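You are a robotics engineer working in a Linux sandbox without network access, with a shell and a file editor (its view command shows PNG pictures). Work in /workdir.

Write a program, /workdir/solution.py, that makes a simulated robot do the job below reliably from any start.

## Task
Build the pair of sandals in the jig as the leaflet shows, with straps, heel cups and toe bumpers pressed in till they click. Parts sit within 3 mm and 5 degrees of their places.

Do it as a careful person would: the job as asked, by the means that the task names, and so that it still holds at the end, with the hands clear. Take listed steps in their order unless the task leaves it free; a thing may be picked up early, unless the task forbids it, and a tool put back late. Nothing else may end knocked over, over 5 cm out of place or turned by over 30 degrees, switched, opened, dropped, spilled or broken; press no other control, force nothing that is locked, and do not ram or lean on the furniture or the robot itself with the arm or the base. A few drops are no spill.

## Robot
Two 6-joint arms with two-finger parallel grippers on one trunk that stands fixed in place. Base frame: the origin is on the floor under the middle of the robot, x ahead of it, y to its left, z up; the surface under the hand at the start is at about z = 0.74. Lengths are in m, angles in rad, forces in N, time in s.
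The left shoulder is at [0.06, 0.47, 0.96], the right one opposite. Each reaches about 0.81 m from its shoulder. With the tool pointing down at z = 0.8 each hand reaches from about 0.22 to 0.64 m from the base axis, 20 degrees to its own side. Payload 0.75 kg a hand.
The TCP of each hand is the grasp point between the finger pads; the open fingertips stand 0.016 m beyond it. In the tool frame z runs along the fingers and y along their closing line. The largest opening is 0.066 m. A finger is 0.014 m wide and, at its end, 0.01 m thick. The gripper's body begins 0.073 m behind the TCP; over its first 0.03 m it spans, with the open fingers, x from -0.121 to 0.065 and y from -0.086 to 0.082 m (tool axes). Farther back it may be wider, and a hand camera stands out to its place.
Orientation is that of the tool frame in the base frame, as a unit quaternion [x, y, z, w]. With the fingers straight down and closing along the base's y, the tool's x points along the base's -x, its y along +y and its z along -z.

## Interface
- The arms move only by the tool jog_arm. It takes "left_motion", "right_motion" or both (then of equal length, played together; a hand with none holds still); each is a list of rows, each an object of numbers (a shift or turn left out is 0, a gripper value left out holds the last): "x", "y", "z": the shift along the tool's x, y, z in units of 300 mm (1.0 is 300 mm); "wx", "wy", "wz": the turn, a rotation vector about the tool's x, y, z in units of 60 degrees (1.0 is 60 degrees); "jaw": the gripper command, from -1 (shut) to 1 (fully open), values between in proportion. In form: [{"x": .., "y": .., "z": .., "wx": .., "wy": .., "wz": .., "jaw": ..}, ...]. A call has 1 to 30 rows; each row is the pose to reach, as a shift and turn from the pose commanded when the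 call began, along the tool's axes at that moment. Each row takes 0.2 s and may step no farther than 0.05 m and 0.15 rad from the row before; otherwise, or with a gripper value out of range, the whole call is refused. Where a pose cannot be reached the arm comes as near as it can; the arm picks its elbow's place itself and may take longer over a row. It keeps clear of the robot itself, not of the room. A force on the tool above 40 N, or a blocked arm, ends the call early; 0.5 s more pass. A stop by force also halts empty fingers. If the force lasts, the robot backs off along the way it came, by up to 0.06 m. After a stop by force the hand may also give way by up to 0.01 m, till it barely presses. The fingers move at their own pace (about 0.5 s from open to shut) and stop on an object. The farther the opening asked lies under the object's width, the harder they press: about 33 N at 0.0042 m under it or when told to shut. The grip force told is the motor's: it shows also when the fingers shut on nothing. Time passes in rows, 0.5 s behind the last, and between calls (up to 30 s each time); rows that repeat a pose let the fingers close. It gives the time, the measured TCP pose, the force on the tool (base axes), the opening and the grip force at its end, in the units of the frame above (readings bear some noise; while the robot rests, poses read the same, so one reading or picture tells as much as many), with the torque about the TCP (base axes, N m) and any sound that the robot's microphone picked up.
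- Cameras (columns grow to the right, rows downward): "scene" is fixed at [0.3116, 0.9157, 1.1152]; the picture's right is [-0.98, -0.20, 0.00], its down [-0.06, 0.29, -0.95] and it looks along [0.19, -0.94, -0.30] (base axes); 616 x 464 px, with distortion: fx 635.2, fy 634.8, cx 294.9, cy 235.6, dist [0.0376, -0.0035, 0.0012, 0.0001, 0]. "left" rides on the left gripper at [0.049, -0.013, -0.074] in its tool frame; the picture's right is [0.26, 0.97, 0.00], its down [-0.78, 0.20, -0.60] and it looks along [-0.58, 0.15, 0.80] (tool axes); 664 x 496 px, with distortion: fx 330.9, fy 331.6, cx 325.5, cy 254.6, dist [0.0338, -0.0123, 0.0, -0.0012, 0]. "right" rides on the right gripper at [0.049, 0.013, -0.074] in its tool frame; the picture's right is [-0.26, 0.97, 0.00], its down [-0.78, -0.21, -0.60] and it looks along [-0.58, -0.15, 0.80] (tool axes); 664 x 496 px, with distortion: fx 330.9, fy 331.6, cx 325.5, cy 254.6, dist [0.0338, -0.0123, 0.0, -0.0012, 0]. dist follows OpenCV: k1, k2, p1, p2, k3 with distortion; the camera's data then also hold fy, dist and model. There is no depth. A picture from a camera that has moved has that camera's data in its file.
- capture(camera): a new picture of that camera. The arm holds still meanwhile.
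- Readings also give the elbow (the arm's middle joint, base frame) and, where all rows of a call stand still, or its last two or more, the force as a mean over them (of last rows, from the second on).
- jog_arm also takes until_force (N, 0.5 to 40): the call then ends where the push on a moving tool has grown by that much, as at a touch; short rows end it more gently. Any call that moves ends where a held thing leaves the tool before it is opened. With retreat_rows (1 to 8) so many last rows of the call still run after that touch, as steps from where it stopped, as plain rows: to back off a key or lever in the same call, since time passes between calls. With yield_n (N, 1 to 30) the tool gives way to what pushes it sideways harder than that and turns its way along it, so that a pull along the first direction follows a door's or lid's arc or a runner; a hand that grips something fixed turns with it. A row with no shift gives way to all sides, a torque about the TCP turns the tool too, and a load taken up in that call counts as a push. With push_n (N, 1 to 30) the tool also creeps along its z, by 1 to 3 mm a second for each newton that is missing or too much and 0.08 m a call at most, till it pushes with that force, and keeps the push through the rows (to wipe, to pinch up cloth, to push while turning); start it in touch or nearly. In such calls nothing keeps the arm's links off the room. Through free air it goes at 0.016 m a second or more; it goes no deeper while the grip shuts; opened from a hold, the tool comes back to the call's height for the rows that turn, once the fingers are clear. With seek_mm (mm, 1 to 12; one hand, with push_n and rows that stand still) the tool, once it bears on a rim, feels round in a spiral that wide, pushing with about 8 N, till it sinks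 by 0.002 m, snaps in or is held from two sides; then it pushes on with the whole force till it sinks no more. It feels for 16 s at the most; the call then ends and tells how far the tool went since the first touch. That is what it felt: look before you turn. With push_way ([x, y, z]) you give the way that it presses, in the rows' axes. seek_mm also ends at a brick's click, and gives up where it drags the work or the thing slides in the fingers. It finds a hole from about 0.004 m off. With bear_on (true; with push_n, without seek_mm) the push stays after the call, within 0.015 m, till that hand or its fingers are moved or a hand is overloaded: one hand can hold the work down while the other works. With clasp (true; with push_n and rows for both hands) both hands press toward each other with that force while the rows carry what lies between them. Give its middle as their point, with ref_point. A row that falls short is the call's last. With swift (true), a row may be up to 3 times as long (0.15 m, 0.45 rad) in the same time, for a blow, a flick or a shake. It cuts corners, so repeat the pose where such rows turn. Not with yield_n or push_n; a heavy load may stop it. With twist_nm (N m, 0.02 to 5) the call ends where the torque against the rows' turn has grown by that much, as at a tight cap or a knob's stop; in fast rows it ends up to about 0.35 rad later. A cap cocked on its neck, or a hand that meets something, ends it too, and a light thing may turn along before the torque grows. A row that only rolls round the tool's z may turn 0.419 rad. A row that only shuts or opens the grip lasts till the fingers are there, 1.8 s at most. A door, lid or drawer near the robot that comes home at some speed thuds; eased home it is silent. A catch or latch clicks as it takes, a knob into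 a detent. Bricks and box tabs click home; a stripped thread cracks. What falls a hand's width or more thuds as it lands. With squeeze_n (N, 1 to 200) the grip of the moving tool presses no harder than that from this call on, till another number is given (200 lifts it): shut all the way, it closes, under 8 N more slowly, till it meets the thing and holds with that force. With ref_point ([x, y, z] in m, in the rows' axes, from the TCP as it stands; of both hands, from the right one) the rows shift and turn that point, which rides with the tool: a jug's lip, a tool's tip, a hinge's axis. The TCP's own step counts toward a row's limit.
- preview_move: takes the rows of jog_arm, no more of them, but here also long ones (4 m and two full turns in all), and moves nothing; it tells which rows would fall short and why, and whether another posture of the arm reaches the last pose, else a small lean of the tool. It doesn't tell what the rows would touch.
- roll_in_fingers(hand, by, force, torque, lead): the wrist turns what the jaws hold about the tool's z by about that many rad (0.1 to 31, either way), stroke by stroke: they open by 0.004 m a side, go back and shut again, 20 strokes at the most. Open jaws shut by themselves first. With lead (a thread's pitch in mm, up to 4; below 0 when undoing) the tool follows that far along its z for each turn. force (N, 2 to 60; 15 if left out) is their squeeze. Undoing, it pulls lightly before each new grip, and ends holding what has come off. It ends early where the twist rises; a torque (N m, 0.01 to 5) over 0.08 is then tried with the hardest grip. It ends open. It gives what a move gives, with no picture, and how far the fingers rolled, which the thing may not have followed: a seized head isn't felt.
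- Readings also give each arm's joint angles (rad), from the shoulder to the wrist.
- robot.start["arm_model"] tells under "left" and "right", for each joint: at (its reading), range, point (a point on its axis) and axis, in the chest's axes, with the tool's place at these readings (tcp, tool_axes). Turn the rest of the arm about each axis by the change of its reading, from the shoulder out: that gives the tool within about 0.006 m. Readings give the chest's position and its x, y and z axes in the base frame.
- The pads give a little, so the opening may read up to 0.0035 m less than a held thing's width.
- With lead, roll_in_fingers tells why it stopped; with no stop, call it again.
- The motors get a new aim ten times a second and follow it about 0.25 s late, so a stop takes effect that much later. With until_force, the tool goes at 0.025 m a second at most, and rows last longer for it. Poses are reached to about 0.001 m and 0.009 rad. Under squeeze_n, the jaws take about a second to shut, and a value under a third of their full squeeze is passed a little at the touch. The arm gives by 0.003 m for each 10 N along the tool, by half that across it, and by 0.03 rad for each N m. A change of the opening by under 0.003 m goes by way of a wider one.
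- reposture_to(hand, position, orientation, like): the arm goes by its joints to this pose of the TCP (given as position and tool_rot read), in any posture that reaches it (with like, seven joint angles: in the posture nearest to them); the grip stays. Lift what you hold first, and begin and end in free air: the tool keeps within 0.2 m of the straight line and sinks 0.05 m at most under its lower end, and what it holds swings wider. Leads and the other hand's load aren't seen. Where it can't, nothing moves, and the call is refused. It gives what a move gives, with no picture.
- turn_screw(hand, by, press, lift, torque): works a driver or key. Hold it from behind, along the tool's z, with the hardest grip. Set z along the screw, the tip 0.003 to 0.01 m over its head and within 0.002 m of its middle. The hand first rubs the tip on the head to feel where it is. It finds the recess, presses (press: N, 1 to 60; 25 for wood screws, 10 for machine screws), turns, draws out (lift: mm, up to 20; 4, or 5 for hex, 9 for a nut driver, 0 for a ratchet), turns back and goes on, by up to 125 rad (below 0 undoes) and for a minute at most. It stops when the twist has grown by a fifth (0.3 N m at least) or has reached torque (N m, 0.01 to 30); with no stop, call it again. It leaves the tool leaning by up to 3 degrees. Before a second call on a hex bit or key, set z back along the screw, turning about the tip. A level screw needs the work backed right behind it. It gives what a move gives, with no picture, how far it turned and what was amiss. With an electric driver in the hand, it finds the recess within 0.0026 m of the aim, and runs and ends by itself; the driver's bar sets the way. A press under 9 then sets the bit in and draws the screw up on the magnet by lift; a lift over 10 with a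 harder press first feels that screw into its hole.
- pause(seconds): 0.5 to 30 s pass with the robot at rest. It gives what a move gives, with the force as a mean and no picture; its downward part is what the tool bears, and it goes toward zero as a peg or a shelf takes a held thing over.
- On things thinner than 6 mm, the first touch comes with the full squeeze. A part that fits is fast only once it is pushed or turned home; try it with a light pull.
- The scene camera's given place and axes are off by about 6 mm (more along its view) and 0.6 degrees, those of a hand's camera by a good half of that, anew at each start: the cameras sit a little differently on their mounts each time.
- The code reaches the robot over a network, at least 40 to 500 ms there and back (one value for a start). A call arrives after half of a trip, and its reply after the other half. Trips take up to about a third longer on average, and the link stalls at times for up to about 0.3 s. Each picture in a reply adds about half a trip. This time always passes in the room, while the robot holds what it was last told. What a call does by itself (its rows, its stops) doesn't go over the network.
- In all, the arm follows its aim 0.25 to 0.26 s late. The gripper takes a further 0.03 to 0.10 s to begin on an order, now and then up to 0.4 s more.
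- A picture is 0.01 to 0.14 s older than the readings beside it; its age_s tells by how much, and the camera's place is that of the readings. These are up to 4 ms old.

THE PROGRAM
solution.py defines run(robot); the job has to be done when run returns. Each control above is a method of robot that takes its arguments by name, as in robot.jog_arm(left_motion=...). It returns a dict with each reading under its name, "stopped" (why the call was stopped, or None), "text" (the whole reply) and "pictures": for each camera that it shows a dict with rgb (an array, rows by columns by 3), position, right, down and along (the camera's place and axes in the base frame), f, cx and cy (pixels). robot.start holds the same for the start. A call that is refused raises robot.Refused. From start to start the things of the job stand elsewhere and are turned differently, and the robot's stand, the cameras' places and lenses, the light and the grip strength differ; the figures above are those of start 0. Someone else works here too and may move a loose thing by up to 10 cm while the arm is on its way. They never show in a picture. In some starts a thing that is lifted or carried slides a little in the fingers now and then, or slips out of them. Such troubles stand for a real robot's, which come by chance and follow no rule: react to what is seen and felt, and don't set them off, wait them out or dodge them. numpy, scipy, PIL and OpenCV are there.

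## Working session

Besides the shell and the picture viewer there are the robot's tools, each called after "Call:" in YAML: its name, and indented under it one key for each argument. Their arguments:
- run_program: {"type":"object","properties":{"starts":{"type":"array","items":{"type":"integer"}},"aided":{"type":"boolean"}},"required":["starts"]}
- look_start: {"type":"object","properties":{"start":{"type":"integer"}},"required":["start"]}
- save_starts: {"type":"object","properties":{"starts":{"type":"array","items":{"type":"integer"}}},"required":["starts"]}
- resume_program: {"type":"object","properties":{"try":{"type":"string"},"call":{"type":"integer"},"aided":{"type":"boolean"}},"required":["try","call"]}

Start 0 reads:
time: 0.0
left_position: [0.3166, 0.158, 1.0499]
left_tool_rot: [0.001, 1.0, 0.008, -0.007]
left_contact_force: [0.6, 0.6, 0.2]
left_torque: [-0.01, 0.03, 0.0]
left_finger_gap: 0.066
left_finger_force: 0.1
left_joint angles: [0.881, 0.166, 0.0, 1.393, 0.002, 1.602, 0.878]
left_elbow: [0.1305, 0.385, 1.2451]
right_position: [0.3293, -0.1285, 0.9968]
right_tool_rot: [-0.002, 1.0, -0.008, -0.007]
right_contact_force: [-0.1, 0.6, -0.1]
right_torque: [0.05, -0.01, 0.0]
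right_finger_gap: 0.066
right_finger_force: 0.0
right_joint angles: [0.904, 0.283, 0.0, 1.405, 0.002, 1.475, 0.899]
right_elbow: [0.1477, -0.3592, 1.2281]
chest position: [-0.0006, 0.0, 0.9595]
chest axes: [[1.0, 0.0, 0.0], [0.0, 1.0, 0.0], [0.0, 0.0, 1.0]]
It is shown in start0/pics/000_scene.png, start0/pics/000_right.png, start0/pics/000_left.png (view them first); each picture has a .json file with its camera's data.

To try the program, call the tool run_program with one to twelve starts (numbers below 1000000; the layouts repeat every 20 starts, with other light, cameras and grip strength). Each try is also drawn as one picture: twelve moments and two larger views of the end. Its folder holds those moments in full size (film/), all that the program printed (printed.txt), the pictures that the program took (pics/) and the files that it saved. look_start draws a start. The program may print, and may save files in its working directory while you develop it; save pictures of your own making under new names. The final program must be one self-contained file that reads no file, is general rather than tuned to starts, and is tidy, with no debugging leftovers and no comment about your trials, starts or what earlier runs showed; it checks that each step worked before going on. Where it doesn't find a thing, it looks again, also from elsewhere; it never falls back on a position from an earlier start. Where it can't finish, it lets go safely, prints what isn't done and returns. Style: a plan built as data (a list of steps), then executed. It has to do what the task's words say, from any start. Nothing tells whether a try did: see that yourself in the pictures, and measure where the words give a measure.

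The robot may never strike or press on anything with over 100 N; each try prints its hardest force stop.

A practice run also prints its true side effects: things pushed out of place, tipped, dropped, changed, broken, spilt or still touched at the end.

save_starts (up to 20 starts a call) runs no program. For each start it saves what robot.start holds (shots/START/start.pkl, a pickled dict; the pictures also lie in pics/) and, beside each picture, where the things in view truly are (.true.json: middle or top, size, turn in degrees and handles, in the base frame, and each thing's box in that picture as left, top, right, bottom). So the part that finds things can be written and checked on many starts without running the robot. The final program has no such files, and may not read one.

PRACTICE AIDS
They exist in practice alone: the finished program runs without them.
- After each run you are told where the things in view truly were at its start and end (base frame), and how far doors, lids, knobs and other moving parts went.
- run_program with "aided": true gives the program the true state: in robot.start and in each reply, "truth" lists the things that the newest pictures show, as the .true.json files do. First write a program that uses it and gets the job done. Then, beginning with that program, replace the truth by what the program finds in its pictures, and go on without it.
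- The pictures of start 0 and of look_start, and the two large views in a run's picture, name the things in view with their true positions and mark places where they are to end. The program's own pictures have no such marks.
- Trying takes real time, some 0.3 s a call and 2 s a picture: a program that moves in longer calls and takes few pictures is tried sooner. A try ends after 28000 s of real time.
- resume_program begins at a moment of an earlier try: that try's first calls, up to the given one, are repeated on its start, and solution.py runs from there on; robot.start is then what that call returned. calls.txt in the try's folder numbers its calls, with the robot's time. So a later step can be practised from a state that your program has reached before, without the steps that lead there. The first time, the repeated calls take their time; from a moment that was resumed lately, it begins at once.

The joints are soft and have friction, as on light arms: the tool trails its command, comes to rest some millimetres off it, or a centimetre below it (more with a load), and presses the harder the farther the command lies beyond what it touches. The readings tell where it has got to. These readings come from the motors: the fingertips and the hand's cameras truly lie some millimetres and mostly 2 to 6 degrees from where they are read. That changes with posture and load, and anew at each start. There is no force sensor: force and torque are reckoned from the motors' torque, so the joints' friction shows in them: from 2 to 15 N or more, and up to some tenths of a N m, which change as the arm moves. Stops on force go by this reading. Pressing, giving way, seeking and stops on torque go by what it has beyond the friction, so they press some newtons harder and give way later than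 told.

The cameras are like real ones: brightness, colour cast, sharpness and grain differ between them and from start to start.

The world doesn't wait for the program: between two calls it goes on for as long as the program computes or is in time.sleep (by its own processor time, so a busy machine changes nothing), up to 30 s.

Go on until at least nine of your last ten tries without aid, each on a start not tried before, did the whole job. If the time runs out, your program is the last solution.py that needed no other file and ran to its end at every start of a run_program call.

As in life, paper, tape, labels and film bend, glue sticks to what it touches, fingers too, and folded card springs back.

```bash
cd /workdir; ls -laR . | head -50; nproc; free -g; python3 -c "import cv2, scipy, numpy, sys; print(cv2.__version__, scipy.__version__, numpy.__version__, sys.version)"; pip list 2>/dev/null | head -80
```

```text
.:
total 16
drwxr-xr-x  4 agent agent 4096 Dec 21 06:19 .
drwxr-xr-x 22 root  root  4096 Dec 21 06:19 ..
drwxr-xr-x  2 agent agent 4096 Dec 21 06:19 pics
drwxr-xr-x  3 agent agent 4096 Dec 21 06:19 start0

./pics:
total 8
drwxr-xr-x 2 agent agent 4096 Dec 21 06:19 .
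drwxr-xr-x 4 agent agent 4096 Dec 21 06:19 ..

./start0:
total 12
drwxr-xr-x 3 agent agent 4096 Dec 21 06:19 .
drwxr-xr-x 4 agent agent 4096 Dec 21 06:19 ..
drwxr-xr-x 2 agent agent 4096 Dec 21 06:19 pics

./start0/pics:
total 1232
drwxr-xr-x 2 agent agent   4096 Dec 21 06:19 .
drwxr-xr-x 3 agent agent   4096 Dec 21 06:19 ..
-rw-r--r-- 1 agent agent    274 Jan  1  1970 000_left.json
-rw-r--r-- 1 agent agent 417661 Jan  1  1970 000_left.png
-rw-r--r-- 1 agent agent    276 Jan  1  1970 000_right.json
-rw-r--r-- 1 agent agent 385442 Jan  1  1970 000_right.png
-rw-r--r-- 1 agent agent    277 Jan  1  1970 000_scene.json
-rw-r--r-- 1 agent agent 433896 Jan  1  1970 000_scene.png
2
               total        used        free      shared  buff/cache   available
Mem:               3           0           3           0           0           3
Swap:              0           0           0
4.12.0 1.16.1 2.3.5 3.13.15 (main, Aug  5 2026, 12:25:43) [GCC 15.3.0]
```

View /workdir/start0/pics/000_scene.png

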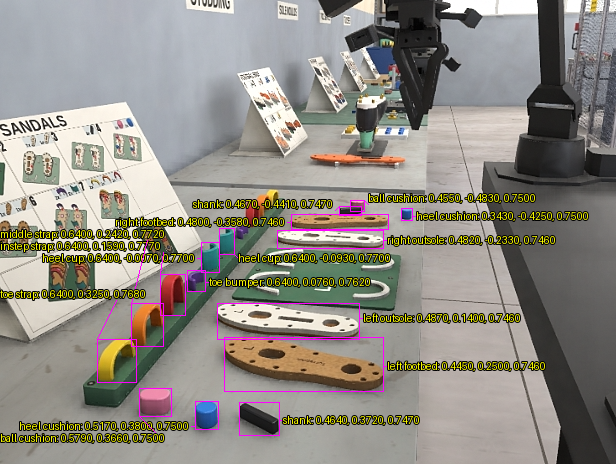

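View /workdir/start0/pics/000_right.png

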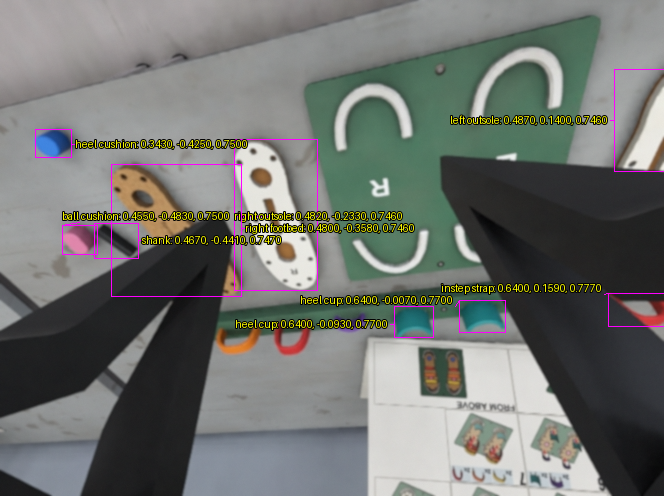

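View /workdir/start0/pics/000_left.png

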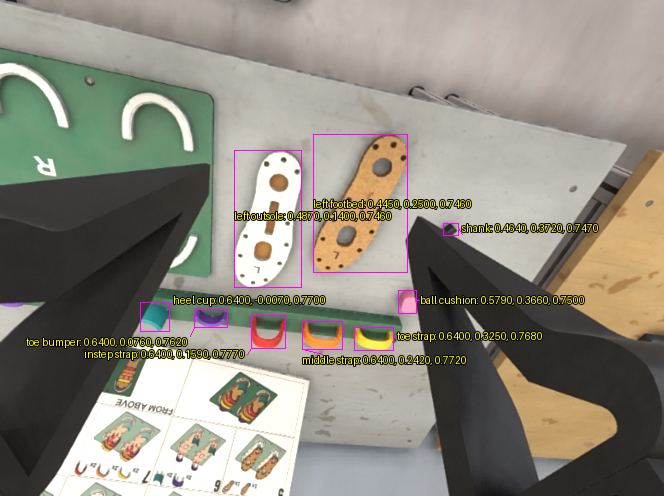

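Call:
save_starts:
  starts: [0,1,2,3,4,5,6,7,8,9,10,11,12,13,14,15,16,17,18,19]

```text
shots/0: start.pkl, pics/000_scene.true.json, pics/000_right.true.json, pics/000_left.true.json
shots/1: start.pkl, pics/000_scene.true.json, pics/000_right.true.json, pics/000_left.true.json
shots/2: start.pkl, pics/000_scene.true.json, pics/000_right.true.json, pics/000_left.true.json
shots/3: start.pkl, pics/000_scene.true.json, pics/000_right.true.json, pics/000_left.true.json
shots/4: start.pkl, pics/000_scene.true.json, pics/000_right.true.json, pics/000_left.true.json
shots/5: start.pkl, pics/000_scene.true.json, pics/000_right.true.json, pics/000_left.true.json
shots/6: start.pkl, pics/000_scene.true.json, pics/000_right.true.json, pics/000_left.true.json
shots/7: start.pkl, pics/000_scene.true.json, pics/000_right.true.json, pics/000_left.true.json
shots/8: start.pkl, pics/000_scene.true.json, pics/000_right.true.json, pics/000_left.true.json
shots/9: start.pkl, pics/000_scene.true.json, pics/000_right.true.json, pics/000_left.true.json
shots/10: start.pkl, pics/000_scene.true.json, pics/000_right.true.json, pics/000_left.true.json
shots/11: start.pkl, pics/000_scene.true.json, pics/000_right.true.json, pics/000_left.true.json
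shots/12: start.pkl, pics/000_scene.true.json, pics/000_right.true.json, pics/000_left.true.json
shots/13: start.pkl, pics/000_scene.true.json, pics/000_right.true.json, pics/000_left.true.json
shots/14: start.pkl, pics/000_scene.true.json, pics/000_right.true.json, pics/000_left.true.json
shots/15: start.pkl, pics/000_scene.true.json, pics/000_right.true.json, pics/000_left.true.json
shots/16: start.pkl, pics/000_scene.true.json, pics/000_right.true.json, pics/000_left.true.json
shots/17: start.pkl, pics/000_scene.true.json, pics/000_right.true.json, pics/000_left.true.json
shots/18: start.pkl, pics/000_scene.true.json, pics/000_right.true.json, pics/000_left.true.json
shots/19: start.pkl, pics/000_scene.true.json, pics/000_right.true.json, pics/000_left.true.json
```

```bash
cd /workdir; cat start0/pics/*.json; ls -R shots | head -30
```

```text
{"position": [0.2698, 0.1445, 1.1233], "right": [-0.2535, 0.9671, 0.0171], "down": [0.7838, 0.1951, 0.5895], "along": [0.5668, 0.1629, -0.8076], "f": 330.9, "cx": 325.5, "cy": 254.6, "fy": 331.6, "dist": [0.0338, -0.0123, 0.0, -0.0012, 0], "model": "radial", "age_s": 0.023}{"position": [0.2815, -0.1132, 1.0704], "right": [0.2508, 0.9679, -0.0193], "down": [0.785, -0.1917, 0.5891], "along": [0.5666, -0.1629, -0.8078], "f": 330.9, "cx": 325.5, "cy": 254.6, "fy": 331.6, "dist": [0.0338, -0.0123, 0.0, -0.0012, 0], "model": "radial", "age_s": 0.027}{"position": [0.3116, 0.9157, 1.1152], "right": [-0.9803, -0.1976, 0.0], "down": [-0.0592, 0.2936, -0.9541], "along": [0.1886, -0.9353, -0.2995], "f": 635.2, "cx": 294.9, "cy": 235.6, "fy": 634.8, "dist": [0.0376, -0.0035, 0.0012, 0.0001, 0], "model": "radial", "age_s": 0.059}shots:
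0
1
10
11
12
13
14
15
16
17
18
19
2
3
4
5
6
7
8
9

shots/0:
pics
start.pkl

shots/0/pics:
000_left.json
000_left.png
000_left.true.json
```

```bash
cd /workdir; ls shots/0/pics; cat shots/0/pics/000_scene.true.json; echo; cat shots/0/pics/000_left.true.json; echo; python3 -c "
import pickle,numpy as np
d=pickle.load(open('shots/0/start.pkl','rb'))
for k,v in d.items():
    if k=='pictures':
        for c,p in v.items():
            print(c,{a:(b if a!='rgb' else b.shape) for a,b in p.items()})
    else: print(k,':',v)
"
```

```text
000_left.json
000_left.png
000_left.true.json
000_right.json
000_right.png
000_right.true.json
000_scene.json
000_scene.png
000_scene.true.json
{"time_s": 0.0, "things": [{"name": "left outsole", "centre": [0.487, 0.14, 0.746], "size": [0.203, 0.071, 0.012], "yaw": -4.0, "tilt": 0, "foot_top_z": [0.74, 0.752], "box": [217, 303, 359, 339]}, {"name": "left footbed", "centre": [0.445, 0.25, 0.746], "size": [0.203, 0.071, 0.012], "yaw": -10.0, "tilt": 0, "foot_top_z": [0.74, 0.752], "box": [224, 337, 383, 391]}, {"name": "heel cushion", "centre": [0.517, 0.38, 0.75], "size": [0.022, 0.022, 0.02], "yaw": 15.0, "tilt": 0, "foot_top_z": [0.74, 0.76], "box": [195, 401, 218, 429]}, {"name": "ball cushion", "centre": [0.579, 0.366, 0.75], "size": [0.032, 0.022, 0.02], "yaw": 7.0, "tilt": 0, "foot_top_z": [0.74, 0.76], "box": [139, 388, 171, 416]}, {"name": "shank", "centre": [0.464, 0.372, 0.747], "size": [0.048, 0.01, 0.014], "yaw": -29.0, "tilt": 0, "foot_top_z": [0.74, 0.754], "box": [239, 402, 279, 435]}, {"name": "right outsole", "centre": [0.482, -0.233, 0.746], "size": [0.203, 0.071, 0.012], "yaw": -4.0, "tilt": 0, "foot_top_z": [0.74, 0.752], "box": [277, 230, 383, 248]}, {"name": "right footbed", "centre": [0.48, -0.358, 0.746], "size": [0.203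, 0.071, 0.012], "yaw": 10.0, "tilt": 0, "foot_top_z": [0.74, 0.752], "box": [291, 214, 388, 229]}, {"name": "heel cushion", "centre": [0.343, -0.425, 0.75], "size": [0.022, 0.022, 0.02], "yaw": 29.0, "tilt": 0, "foot_top_z": [0.74, 0.76], "box": [401, 208, 412, 220]}, {"name": "ball cushion", "centre": [0.455, -0.483, 0.75], "size": [0.032, 0.022, 0.02], "yaw": 1.0, "tilt": 0, "foot_top_z": [0.74, 0.76], "box": [350, 200, 364, 211]}, {"name": "shank", "centre": [0.467, -0.441, 0.747], "size": [0.048, 0.01, 0.014], "yaw": 24.0, "tilt": 0, "foot_top_z": [0.74, 0.754], "box": [339, 206, 361, 215]}, {"name": "heel cup", "centre": [0.64, -0.007, 0.77], "size": [0.02, 0.047, 0.052], "yaw": 0.0, "tilt": 0, "foot_top_z": [0.744, 0.796], "box": [201, 242, 219, 272]}, {"name": "toe bumper", "centre": [0.64, 0.076, 0.762], "size": [0.019, 0.044, 0.036], "yaw": 0.0, "tilt": 0, "foot_top_z": [0.744, 0.78], "box": [187, 270, 205, 291]}, {"name": "instep strap", "centre": [0.64, 0.159, 0.777], "size": [0.016, 0.049, 0.065], "yaw": 0.0, "tilt": 0, "foot_top_z": [0.744, 0.809], "box": [160, 274, 185, 315]}, {"name": "middle strap", "centre": [0.64, 0.242, 0.772], "size": [0.016, 0.061, 0.055], "yaw": 0.0, "tilt": 0, "foot_top_z": [0.744, 0.799], "box": [131, 303, 163, 346]}, {"name": "toe strap", "centre": [0.64, 0.325, 0.768], "size": [0.016, 0.061, 0.046], "yaw": 0.0, "tilt": 0, "foot_top_z": [0.745, 0.791], "box": [97, 339, 136, 382]}, {"name": "heel cup", "centre": [0.64, -0.093, 0.77], "size": [0.02, 0.047, 0.052], "yaw": 0.0, "tilt": 0, "foot_top_z": [0.744, 0.796], "box": [219, 228, 234, 254]}]}
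{"time_s": 0.0, "things": [{"name": "left outsole", "centre": [0.487, 0.14, 0.746], "size": [0.203, 0.071, 0.012], "yaw": -4.0, "tilt": 0, "foot_top_z": [0.74, 0.752], "box": [234, 150, 301, 287]}, {"name": "left footbed", "centre": [0.445, 0.25, 0.746], "size": [0.203, 0.071, 0.012], "yaw": -10.0, "tilt": 0, "foot_top_z": [0.74, 0.752], "box": [313, 134, 407, 272]}, {"name": "heel cushion", "centre": [0.517, 0.38, 0.75], "size": [0.022, 0.022, 0.02], "yaw": 15.0, "tilt": 0, "foot_top_z": [0.74, 0.76]}, {"name": "ball cushion", "centre": [0.579, 0.366, 0.75], "size": [0.032, 0.022, 0.02], "yaw": 7.0, "tilt": 0, "foot_top_z": [0.74, 0.76], "box": [398, 290, 416, 313]}, {"name": "shank", "centre": [0.464, 0.372, 0.747], "size": [0.048, 0.01, 0.014], "yaw": -29.0, "tilt": 0, "foot_top_z": [0.74, 0.754], "box": [443, 223, 458, 235]}, {"name": "right outsole", "centre": [0.482, -0.233, 0.746], "size": [0.203, 0.071, 0.012], "yaw": -4.0, "tilt": 0, "foot_top_z": [0.74, 0.752]}, {"name": "right footbed", "centre": [0.48, -0.358, 0.746], "size": [0.203, 0.071, 0.012], "yaw": 10.0, "tilt": 0, "foot_top_z": [0.74, 0.752]}, {"name": "heel cushion", "centre": [0.343, -0.425, 0.75], "size": [0.022, 0.022, 0.02], "yaw": 29.0, "tilt": 0, "foot_top_z": [0.74, 0.76]}, {"name": "ball cushion", "centre": [0.455, -0.483, 0.75], "size": [0.032, 0.022, 0.02], "yaw": 1.0, "tilt": 0, "foot_top_z": [0.74, 0.76]}, {"name": "shank", "centre": [0.467, -0.441, 0.747], "size": [0.048, 0.01, 0.014], "yaw": 24.0, "tilt": 0, "foot_top_z": [0.74, 0.754]}, {"name": "heel cup", "centre": [0.64, -0.007, 0.77], "size": [0.02, 0.047, 0.052], "yaw": 0.0, "tilt": 0, "foot_top_z": [0.744, 0.796], "box": [140, 302, 169, 331]}, {"name": "toe bumper", "centre": [0.64, 0.076, 0.762], "size": [0.019, 0.044, 0.036], "yaw":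 0.0, "tilt": 0, "foot_top_z": [0.744, 0.78], "box": [194, 309, 227, 327]}, {"name": "instep strap", "centre": [0.64, 0.159, 0.777], "size": [0.016, 0.049, 0.065], "yaw": 0.0, "tilt": 0, "foot_top_z": [0.744, 0.809], "box": [251, 315, 285, 348]}, {"name": "middle strap", "centre": [0.64, 0.242, 0.772], "size": [0.016, 0.061, 0.055], "yaw": 0.0, "tilt": 0, "foot_top_z": [0.744, 0.799], "box": [302, 321, 342, 349]}, {"name": "toe strap", "centre": [0.64, 0.325, 0.768], "size": [0.016, 0.061, 0.046], "yaw": 0.0, "tilt": 0, "foot_top_z": [0.745, 0.791], "box": [354, 327, 393, 350]}, {"name": "heel cup", "centre": [0.64, -0.093, 0.77], "size": [0.02, 0.047, 0.052], "yaw": 0.0, "tilt": 0, "foot_top_z": [0.744, 0.796]}]}
stopped : None
text : time: 0.0
left_position: [0.3166, 0.158, 1.0499]
left_tool_rot: [0.001, 1.0, 0.008, -0.007]
left_contact_force: [0.6, 0.6, 0.2]
left_torque: [-0.01, 0.03, 0.0]
left_finger_gap: 0.066
left_finger_force: 0.1
left_joint angles: [0.881, 0.166, 0.0, 1.393, 0.002, 1.602, 0.878]
left_elbow: [0.1305, 0.385, 1.2451]
right_position: [0.3293, -0.1285, 0.9968]
right_tool_rot: [-0.002, 1.0, -0.008, -0.007]
right_contact_force: [-0.1, 0.6, -0.1]
right_torque: [0.05, -0.01, 0.0]
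right_finger_gap: 0.066
right_finger_force: 0.0
right_joint angles: [0.904, 0.283, 0.0, 1.405, 0.002, 1.475, 0.899]
right_elbow: [0.1477, -0.3592, 1.2281]
chest position: [-0.0006, 0.0, 0.9595]
chest axes: [[1.0, 0.0, 0.0], [0.0, 1.0, 0.0], [0.0, 0.0, 1.0]]
time : 0.0
left_position : [0.3166, 0.158, 1.0499]
left_tool_rot : [0.001, 1.0, 0.008, -0.007]
left_contact_force : [0.6, 0.6, 0.2]
left_torque : [-0.01, 0.03, 0.0]
left_finger_gap : 0.066
left_finger_force : 0.1
left_joint angles : [0.881, 0.166, 0.0, 1.393, 0.002, 1.602, 0.878]
left_elbow : [0.1305, 0.385, 1.2451]
right_position : [0.3293, -0.1285, 0.9968]
right_tool_rot : [-0.002, 1.0, -0.008, -0.007]
right_contact_force : [-0.1, 0.6, -0.1]
right_torque : [0.05, -0.01, 0.0]
right_finger_gap : 0.066
right_finger_force : 0.0
right_joint angles : [0.904, 0.283, 0.0, 1.405, 0.002, 1.475, 0.899]
right_elbow : [0.1477, -0.3592, 1.2281]
chest position : [-0.0006, 0.0, 0.9595]
chest axes : [[1.0, 0.0, 0.0], [0.0, 1.0, 0.0], [0.0, 0.0, 1.0]]
scene {'position': array([0.3116, 0.9157, 1.1152]), 'right': array([-0.9803, -0.1976,  0.    ]), 'down': array([-0.0592,  0.2936, -0.9541]), 'along': array([ 0.1886, -0.9353, -0.2995]), 'f': 635.2, 'cx': 294.9, 'cy': 235.6, 'fy': 634.8, 'dist': array([ 0.0376, -0.0035,  0.0012,  0.0001,  0.    ]), 'model': 'radial', 'age_s': 0.059, 'rgb': (464, 616, 3)}
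right {'position': array([ 0.2815, -0.1132,  1.0704]), 'right': array([ 0.2508,  0.9679, -0.0193]), 'down': array([ 0.785 , -0.1917,  0.5891]), 'along': array([ 0.5666, -0.1629, -0.8078]), 'f': 330.9, 'cx': 325.5, 'cy': 254.6, 'fy': 331.6, 'dist': array([ 0.0338, -0.0123,  0.    , -0.0012,  0.    ]), 'model': 'radial', 'age_s': 0.027, 'rgb': (496, 664, 3)}
left {'position': array([0.2698, 0.1445, 1.1233]), 'right': array([-0.2535,  0.9671,  0.0171]), 'down': array([0.7838, 0.1951, 0.5895]), 'along': array([ 0.5668,  0.1629, -0.8076]), 'f': 330.9, 'cx': 325.5, 'cy': 254.6, 'fy': 331.6, 'dist': array([ 0.0338, -0.0123,  0.    , -0.0012,  0.    ]), 'model': 'radial', 'age_s': 0.023, 'rgb': (496, 664, 3)}
```

```bash
cd /workdir; python3 -c "
import pickle,numpy as np
d=pickle.load(open('shots/0/start.pkl','rb'))
print(d.keys())
print(d.get('arm_model'))
"
mkdir -p tmp
cat > tmp/montage.py <<'E'
import cv2,sys,numpy as np
def mont(files,cols,scale=1.0,out='tmp/m.png',labels=None):
    ims=[cv2.imread(f) if isinstance(f,str) else f for f in files]
    ims=[cv2.resize(i,None,fx=scale,fy=scale,interpolation=cv2.INTER_AREA if scale<1 else cv2.INTER_CUBIC) for i in ims]
    h=max(i.shape[0] for i in ims);w=max(i.shape[1] for i in ims)
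    rows=(len(ims)+cols-1)//cols
    M=np.zeros((rows*h,cols*w,3),np.uint8)
    for k,i in enumerate(ims):
        i=i.copy()
        if labels: cv2.putText(i,str(labels[k]),(5,18),0,0.6,(0,255,255),2)
        M[k//cols*h:k//cols*h+i.shape[0],k%cols*w:k%cols*w+i.shape[1]]=i
    cv2.imwrite(out,M)
E
python3 -c "
import sys;sys.path.insert(0,'tmp')
from montage import *
mont([f'shots/{i}/pics/000_scene.png' for i in range(0,9)],3,1,'tmp/m1.png',list(range(9)))
mont([f'shots/{i}/pics/000_left.png' for i in range(0,9)],3,1,'tmp/m2.png',list(range(9)))
"
python3 - <<'E'
import json
for i in range(20):
    T={}
    print('---',i)
    for c in ['scene','left','right']:
        for t in json.load(open(f'/workdir/shots/{i}/pics/000_{c}.true.json'))['things']:
            T[(t['name'],tuple(t['centre']))]=t
    print('; '.join(f"{k[0][:9]} {k[1][0]:.3f},{k[1][1]:.3f},{t['yaw']:.0f}" for k,t in sorted(T.items(),key=lambda kv:-kv[0][1][1])))
E
```

```text
dict_keys(['stopped', 'text', 'time', 'left_position', 'left_tool_rot', 'left_contact_force', 'left_torque', 'left_finger_gap', 'left_finger_force', 'left_joint angles', 'left_elbow', 'right_position', 'right_tool_rot', 'right_contact_force', 'right_torque', 'right_finger_gap', 'right_finger_force', 'right_joint angles', 'right_elbow', 'chest position', 'chest axes', 'pictures'])
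None
--- 0
heel cush 0.517,0.380,15; shank 0.464,0.372,-29; ball cush 0.579,0.366,7; toe strap 0.640,0.325,0; left foot 0.445,0.250,-10; middle st 0.640,0.242,0; instep st 0.640,0.159,0; left outs 0.487,0.140,-4; toe bumpe 0.640,0.076,0; heel cup 0.640,-0.007,0; heel cup 0.640,-0.093,0; right out 0.482,-0.233,-4; right foo 0.480,-0.358,10; heel cush 0.343,-0.425,29; shank 0.467,-0.441,24; ball cush 0.455,-0.483,1
--- 1
ball cush 0.415,0.388,22; heel cush 0.356,0.366,2; shank 0.585,0.354,-19; toe strap 0.640,0.325,0; left foot 0.428,0.257,8; middle st 0.640,0.242,0; instep st 0.640,0.159,0; left outs 0.469,0.135,1; toe bumpe 0.640,0.076,0; heel cup 0.640,-0.007,0; heel cup 0.640,-0.093,0; right out 0.451,-0.249,2; right foo 0.438,-0.359,10; ball cush 0.437,-0.470,3; shank 0.557,-0.475,11; heel cush 0.386,-0.485,-12
--- 2
ball cush 0.477,0.375,-14; heel cush 0.360,0.371,4; toe strap 0.640,0.325,0; shank 0.573,0.323,23; left foot 0.439,0.242,9; middle st 0.640,0.242,0; instep st 0.640,0.159,0; left outs 0.439,0.132,-3; toe bumpe 0.640,0.076,0; heel cup 0.640,-0.007,0; heel cup 0.640,-0.093,0; right out 0.460,-0.241,-2; right foo 0.455,-0.344,-2; shank 0.562,-0.458,-6; heel cush 0.427,-0.468,-11; ball cush 0.479,-0.490,9
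--- 3
shank 0.500,0.391,6; heel cush 0.406,0.362,16; ball cush 0.451,0.355,1; toe strap 0.640,0.325,0; left foot 0.443,0.256,0; middle st 0.640,0.242,0; instep st 0.640,0.159,0; left outs 0.492,0.150,-1; toe bumpe 0.640,0.076,0; heel cup 0.640,-0.007,0; heel cup 0.640,-0.093,0; right out 0.437,-0.227,0; right foo 0.434,-0.370,-3; heel cush 0.370,-0.441,-4; shank 0.529,-0.485,-4; ball cush 0.415,-0.487,11
--- 4
shank 0.559,0.366,-14; ball cush 0.459,0.361,-21; toe strap 0.640,0.325,0; left foot 0.496,0.268,-5; heel cush 0.356,0.262,-23; middle st 0.640,0.242,0; instep st 0.640,0.159,0; left outs 0.489,0.149,4; toe bumpe 0.640,0.076,0; heel cup 0.640,-0.007,0; heel cup 0.640,-0.093,0; right out 0.507,-0.221,0; right foo 0.437,-0.356,-12; ball cush 0.579,-0.432,9; shank 0.534,-0.471,2; heel cush 0.438,-0.493,9
--- 5
heel cush 0.470,0.394,30; shank 0.573,0.373,-25; ball cush 0.459,0.344,7; toe strap 0.640,0.325,0; left foot 0.428,0.262,-4; middle st 0.640,0.242,0; instep st 0.640,0.159,0; left outs 0.505,0.134,5; toe bumpe 0.640,0.076,0; heel cup 0.640,-0.007,0; heel cup 0.640,-0.093,0; right out 0.475,-0.237,7; right foo 0.449,-0.364,-1; ball cush 0.431,-0.434,-28; shank 0.553,-0.467,14; heel cush 0.440,-0.492,-12
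--- 6
heel cush 0.354,0.383,-20; ball cush 0.424,0.341,-4; shank 0.483,0.336,-10; toe strap 0.640,0.325,0; left foot 0.458,0.257,-10; middle st 0.640,0.242,0; instep st 0.640,0.159,0; left outs 0.429,0.130,-1; toe bumpe 0.640,0.076,0; heel cup 0.640,-0.007,0; heel cup 0.640,-0.093,0; right out 0.458,-0.247,6; right foo 0.459,-0.367,1; shank 0.463,-0.435,-7; heel cush 0.378,-0.457,15; ball cush 0.441,-0.483,-20
--- 7
shank 0.558,0.369,-18; ball cush 0.452,0.356,-20; heel cush 0.380,0.354,39; toe strap 0.640,0.325,0; left foot 0.444,0.272,-2; middle st 0.640,0.242,0; instep st 0.640,0.159,0; left outs 0.469,0.154,2; toe bumpe 0.640,0.076,0; heel cup 0.640,-0.007,0; heel cup 0.640,-0.093,0; right out 0.500,-0.239,8; right foo 0.426,-0.350,3; shank 0.589,-0.435,23; heel cush 0.365,-0.440,24; ball cush 0.501,-0.480,-36
--- 8
ball cush 0.443,0.379,19; shank 0.531,0.371,-14; heel cush 0.342,0.339,-11; toe strap 0.640,0.325,0; left foot 0.453,0.261,-9; middle st 0.640,0.242,0; instep st 0.640,0.159,0; left outs 0.478,0.139,5; toe bumpe 0.640,0.076,0; heel cup 0.640,-0.007,0; heel cup 0.640,-0.093,0; right out 0.442,-0.240,10; right foo 0.437,-0.370,-2; shank 0.592,-0.449,-16; ball cush 0.412,-0.483,-3; heel cush 0.469,-0.489,3
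--- 9
heel cush 0.427,0.387,-26; shank 0.488,0.346,-21; toe strap 0.640,0.325,0; left foot 0.492,0.268,-4; middle st 0.640,0.242,0; ball cush 0.352,0.229,10; instep st 0.640,0.159,0; left outs 0.460,0.138,0; toe bumpe 0.640,0.076,0; heel cup 0.640,-0.007,0; heel cup 0.640,-0.093,0; right out 0.461,-0.247,6; right foo 0.436,-0.361,0; shank 0.574,-0.432,-14; ball cush 0.434,-0.450,21; heel cush 0.371,-0.467,-35
--- 10
ball cush 0.501,0.388,-25; shank 0.585,0.375,18; heel cush 0.455,0.357,4; toe strap 0.640,0.325,0; left foot 0.480,0.259,7; middle st 0.640,0.242,0; instep st 0.640,0.159,0; left outs 0.511,0.129,3; toe bumpe 0.640,0.076,0; heel cup 0.640,-0.007,0; heel cup 0.640,-0.093,0; right out 0.433,-0.226,-4; right foo 0.451,-0.369,2; heel cush 0.431,-0.470,5; ball cush 0.539,-0.479,11; shank 0.482,-0.480,29
--- 11
heel cush 0.482,0.393,12; toe strap 0.640,0.325,0; shank 0.544,0.310,19; ball cush 0.439,0.303,10; middle st 0.640,0.242,0; left foot 0.442,0.237,-1; instep st 0.640,0.159,0; left outs 0.423,0.144,-1; toe bumpe 0.640,0.076,0; heel cup 0.640,-0.007,0; heel cup 0.640,-0.093,0; right out 0.502,-0.230,8; shank 0.590,-0.364,-34; right foo 0.444,-0.375,-1; heel cush 0.403,-0.483,-21; ball cush 0.498,-0.488,6
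--- 12
ball cush 0.455,0.384,32; heel cush 0.374,0.376,20; toe strap 0.640,0.325,0; shank 0.569,0.313,23; left foot 0.478,0.243,2; middle st 0.640,0.242,0; instep st 0.640,0.159,0; left outs 0.478,0.139,1; toe bumpe 0.640,0.076,0; heel cup 0.640,-0.007,0; heel cup 0.640,-0.093,0; right out 0.454,-0.242,-6; right foo 0.486,-0.355,-5; heel cush 0.352,-0.455,-21; shank 0.527,-0.463,8; ball cush 0.456,-0.476,25
--- 13
ball cush 0.402,0.384,-11; heel cush 0.470,0.383,24; shank 0.505,0.329,2; toe strap 0.640,0.325,0; left foot 0.479,0.258,-8; middle st 0.640,0.242,0; instep st 0.640,0.159,0; left outs 0.494,0.120,0; toe bumpe 0.640,0.076,0; heel cup 0.640,-0.007,0; heel cup 0.640,-0.093,0; right out 0.491,-0.242,8; right foo 0.454,-0.353,5; shank 0.581,-0.428,11; heel cush 0.347,-0.449,-14; ball cush 0.431,-0.457,10
--- 14
ball cush 0.476,0.376,-4; heel cush 0.387,0.351,-1; shank 0.544,0.348,-2; toe strap 0.640,0.325,0; left foot 0.460,0.255,6; middle st 0.640,0.242,0; instep st 0.640,0.159,0; left outs 0.471,0.141,-1; toe bumpe 0.640,0.076,0; heel cup 0.640,-0.007,0; heel cup 0.640,-0.093,0; right out 0.489,-0.232,-5; right foo 0.477,-0.334,-2; heel cush 0.420,-0.465,-28; shank 0.577,-0.470,-11; ball cush 0.475,-0.485,-36
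--- 15
shank 0.566,0.378,30; ball cush 0.429,0.375,10; heel cush 0.349,0.360,-21; toe strap 0.640,0.325,0; left foot 0.501,0.250,0; middle st 0.640,0.242,0; instep st 0.640,0.159,0; left outs 0.481,0.135,-7; toe bumpe 0.640,0.076,0; heel cup 0.640,-0.007,0; heel cup 0.640,-0.093,0; right out 0.492,-0.249,6; right foo 0.501,-0.368,1; heel cush 0.361,-0.403,30; shank 0.531,-0.442,-29; ball cush 0.444,-0.471,-4
--- 16
ball cush 0.447,0.383,-24; heel cush 0.361,0.377,-33; shank 0.522,0.336,-14; toe strap 0.640,0.325,0; left foot 0.429,0.255,6; middle st 0.640,0.242,0; instep st 0.640,0.159,0; left outs 0.480,0.133,-4; toe bumpe 0.640,0.076,0; heel cup 0.640,-0.007,0; heel cup 0.640,-0.093,0; right out 0.441,-0.227,3; right foo 0.434,-0.363,2; shank 0.527,-0.455,-27; heel cush 0.382,-0.456,-8; ball cush 0.449,-0.472,-28
--- 17
heel cush 0.351,0.368,-12; ball cush 0.441,0.363,19; shank 0.552,0.363,5; toe strap 0.640,0.325,0; left foot 0.445,0.269,0; middle st 0.640,0.242,0; instep st 0.640,0.159,0; left outs 0.461,0.141,0; toe bumpe 0.640,0.076,0; heel cup 0.640,-0.007,0; heel cup 0.640,-0.093,0; right out 0.441,-0.221,-2; right foo 0.440,-0.323,5; shank 0.522,-0.413,-6; ball cush 0.448,-0.427,15; heel cush 0.338,-0.480,11
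--- 18
ball cush 0.453,0.375,11; shank 0.564,0.366,3; toe strap 0.640,0.325,0; left foot 0.488,0.265,4; heel cush 0.342,0.258,2; middle st 0.640,0.242,0; instep st 0.640,0.159,0; left outs 0.493,0.152,-3; toe bumpe 0.640,0.076,0; heel cup 0.640,-0.007,0; heel cup 0.640,-0.093,0; right out 0.453,-0.256,1; right foo 0.428,-0.363,-4; shank 0.491,-0.439,25; ball cush 0.464,-0.489,-38; heel cush 0.404,-0.493,-11
--- 19
ball cush 0.503,0.388,4; heel cush 0.345,0.351,23; shank 0.409,0.346,-29; toe strap 0.640,0.325,0; left foot 0.487,0.256,-4; middle st 0.640,0.242,0; instep st 0.640,0.159,0; left outs 0.496,0.141,1; toe bumpe 0.640,0.076,0; heel cup 0.640,-0.007,0; heel cup 0.640,-0.093,0; right out 0.427,-0.256,1; right foo 0.461,-0.358,3; heel cush 0.383,-0.438,-16; ball cush 0.436,-0.459,22; shank 0.520,-0.467,-21
```

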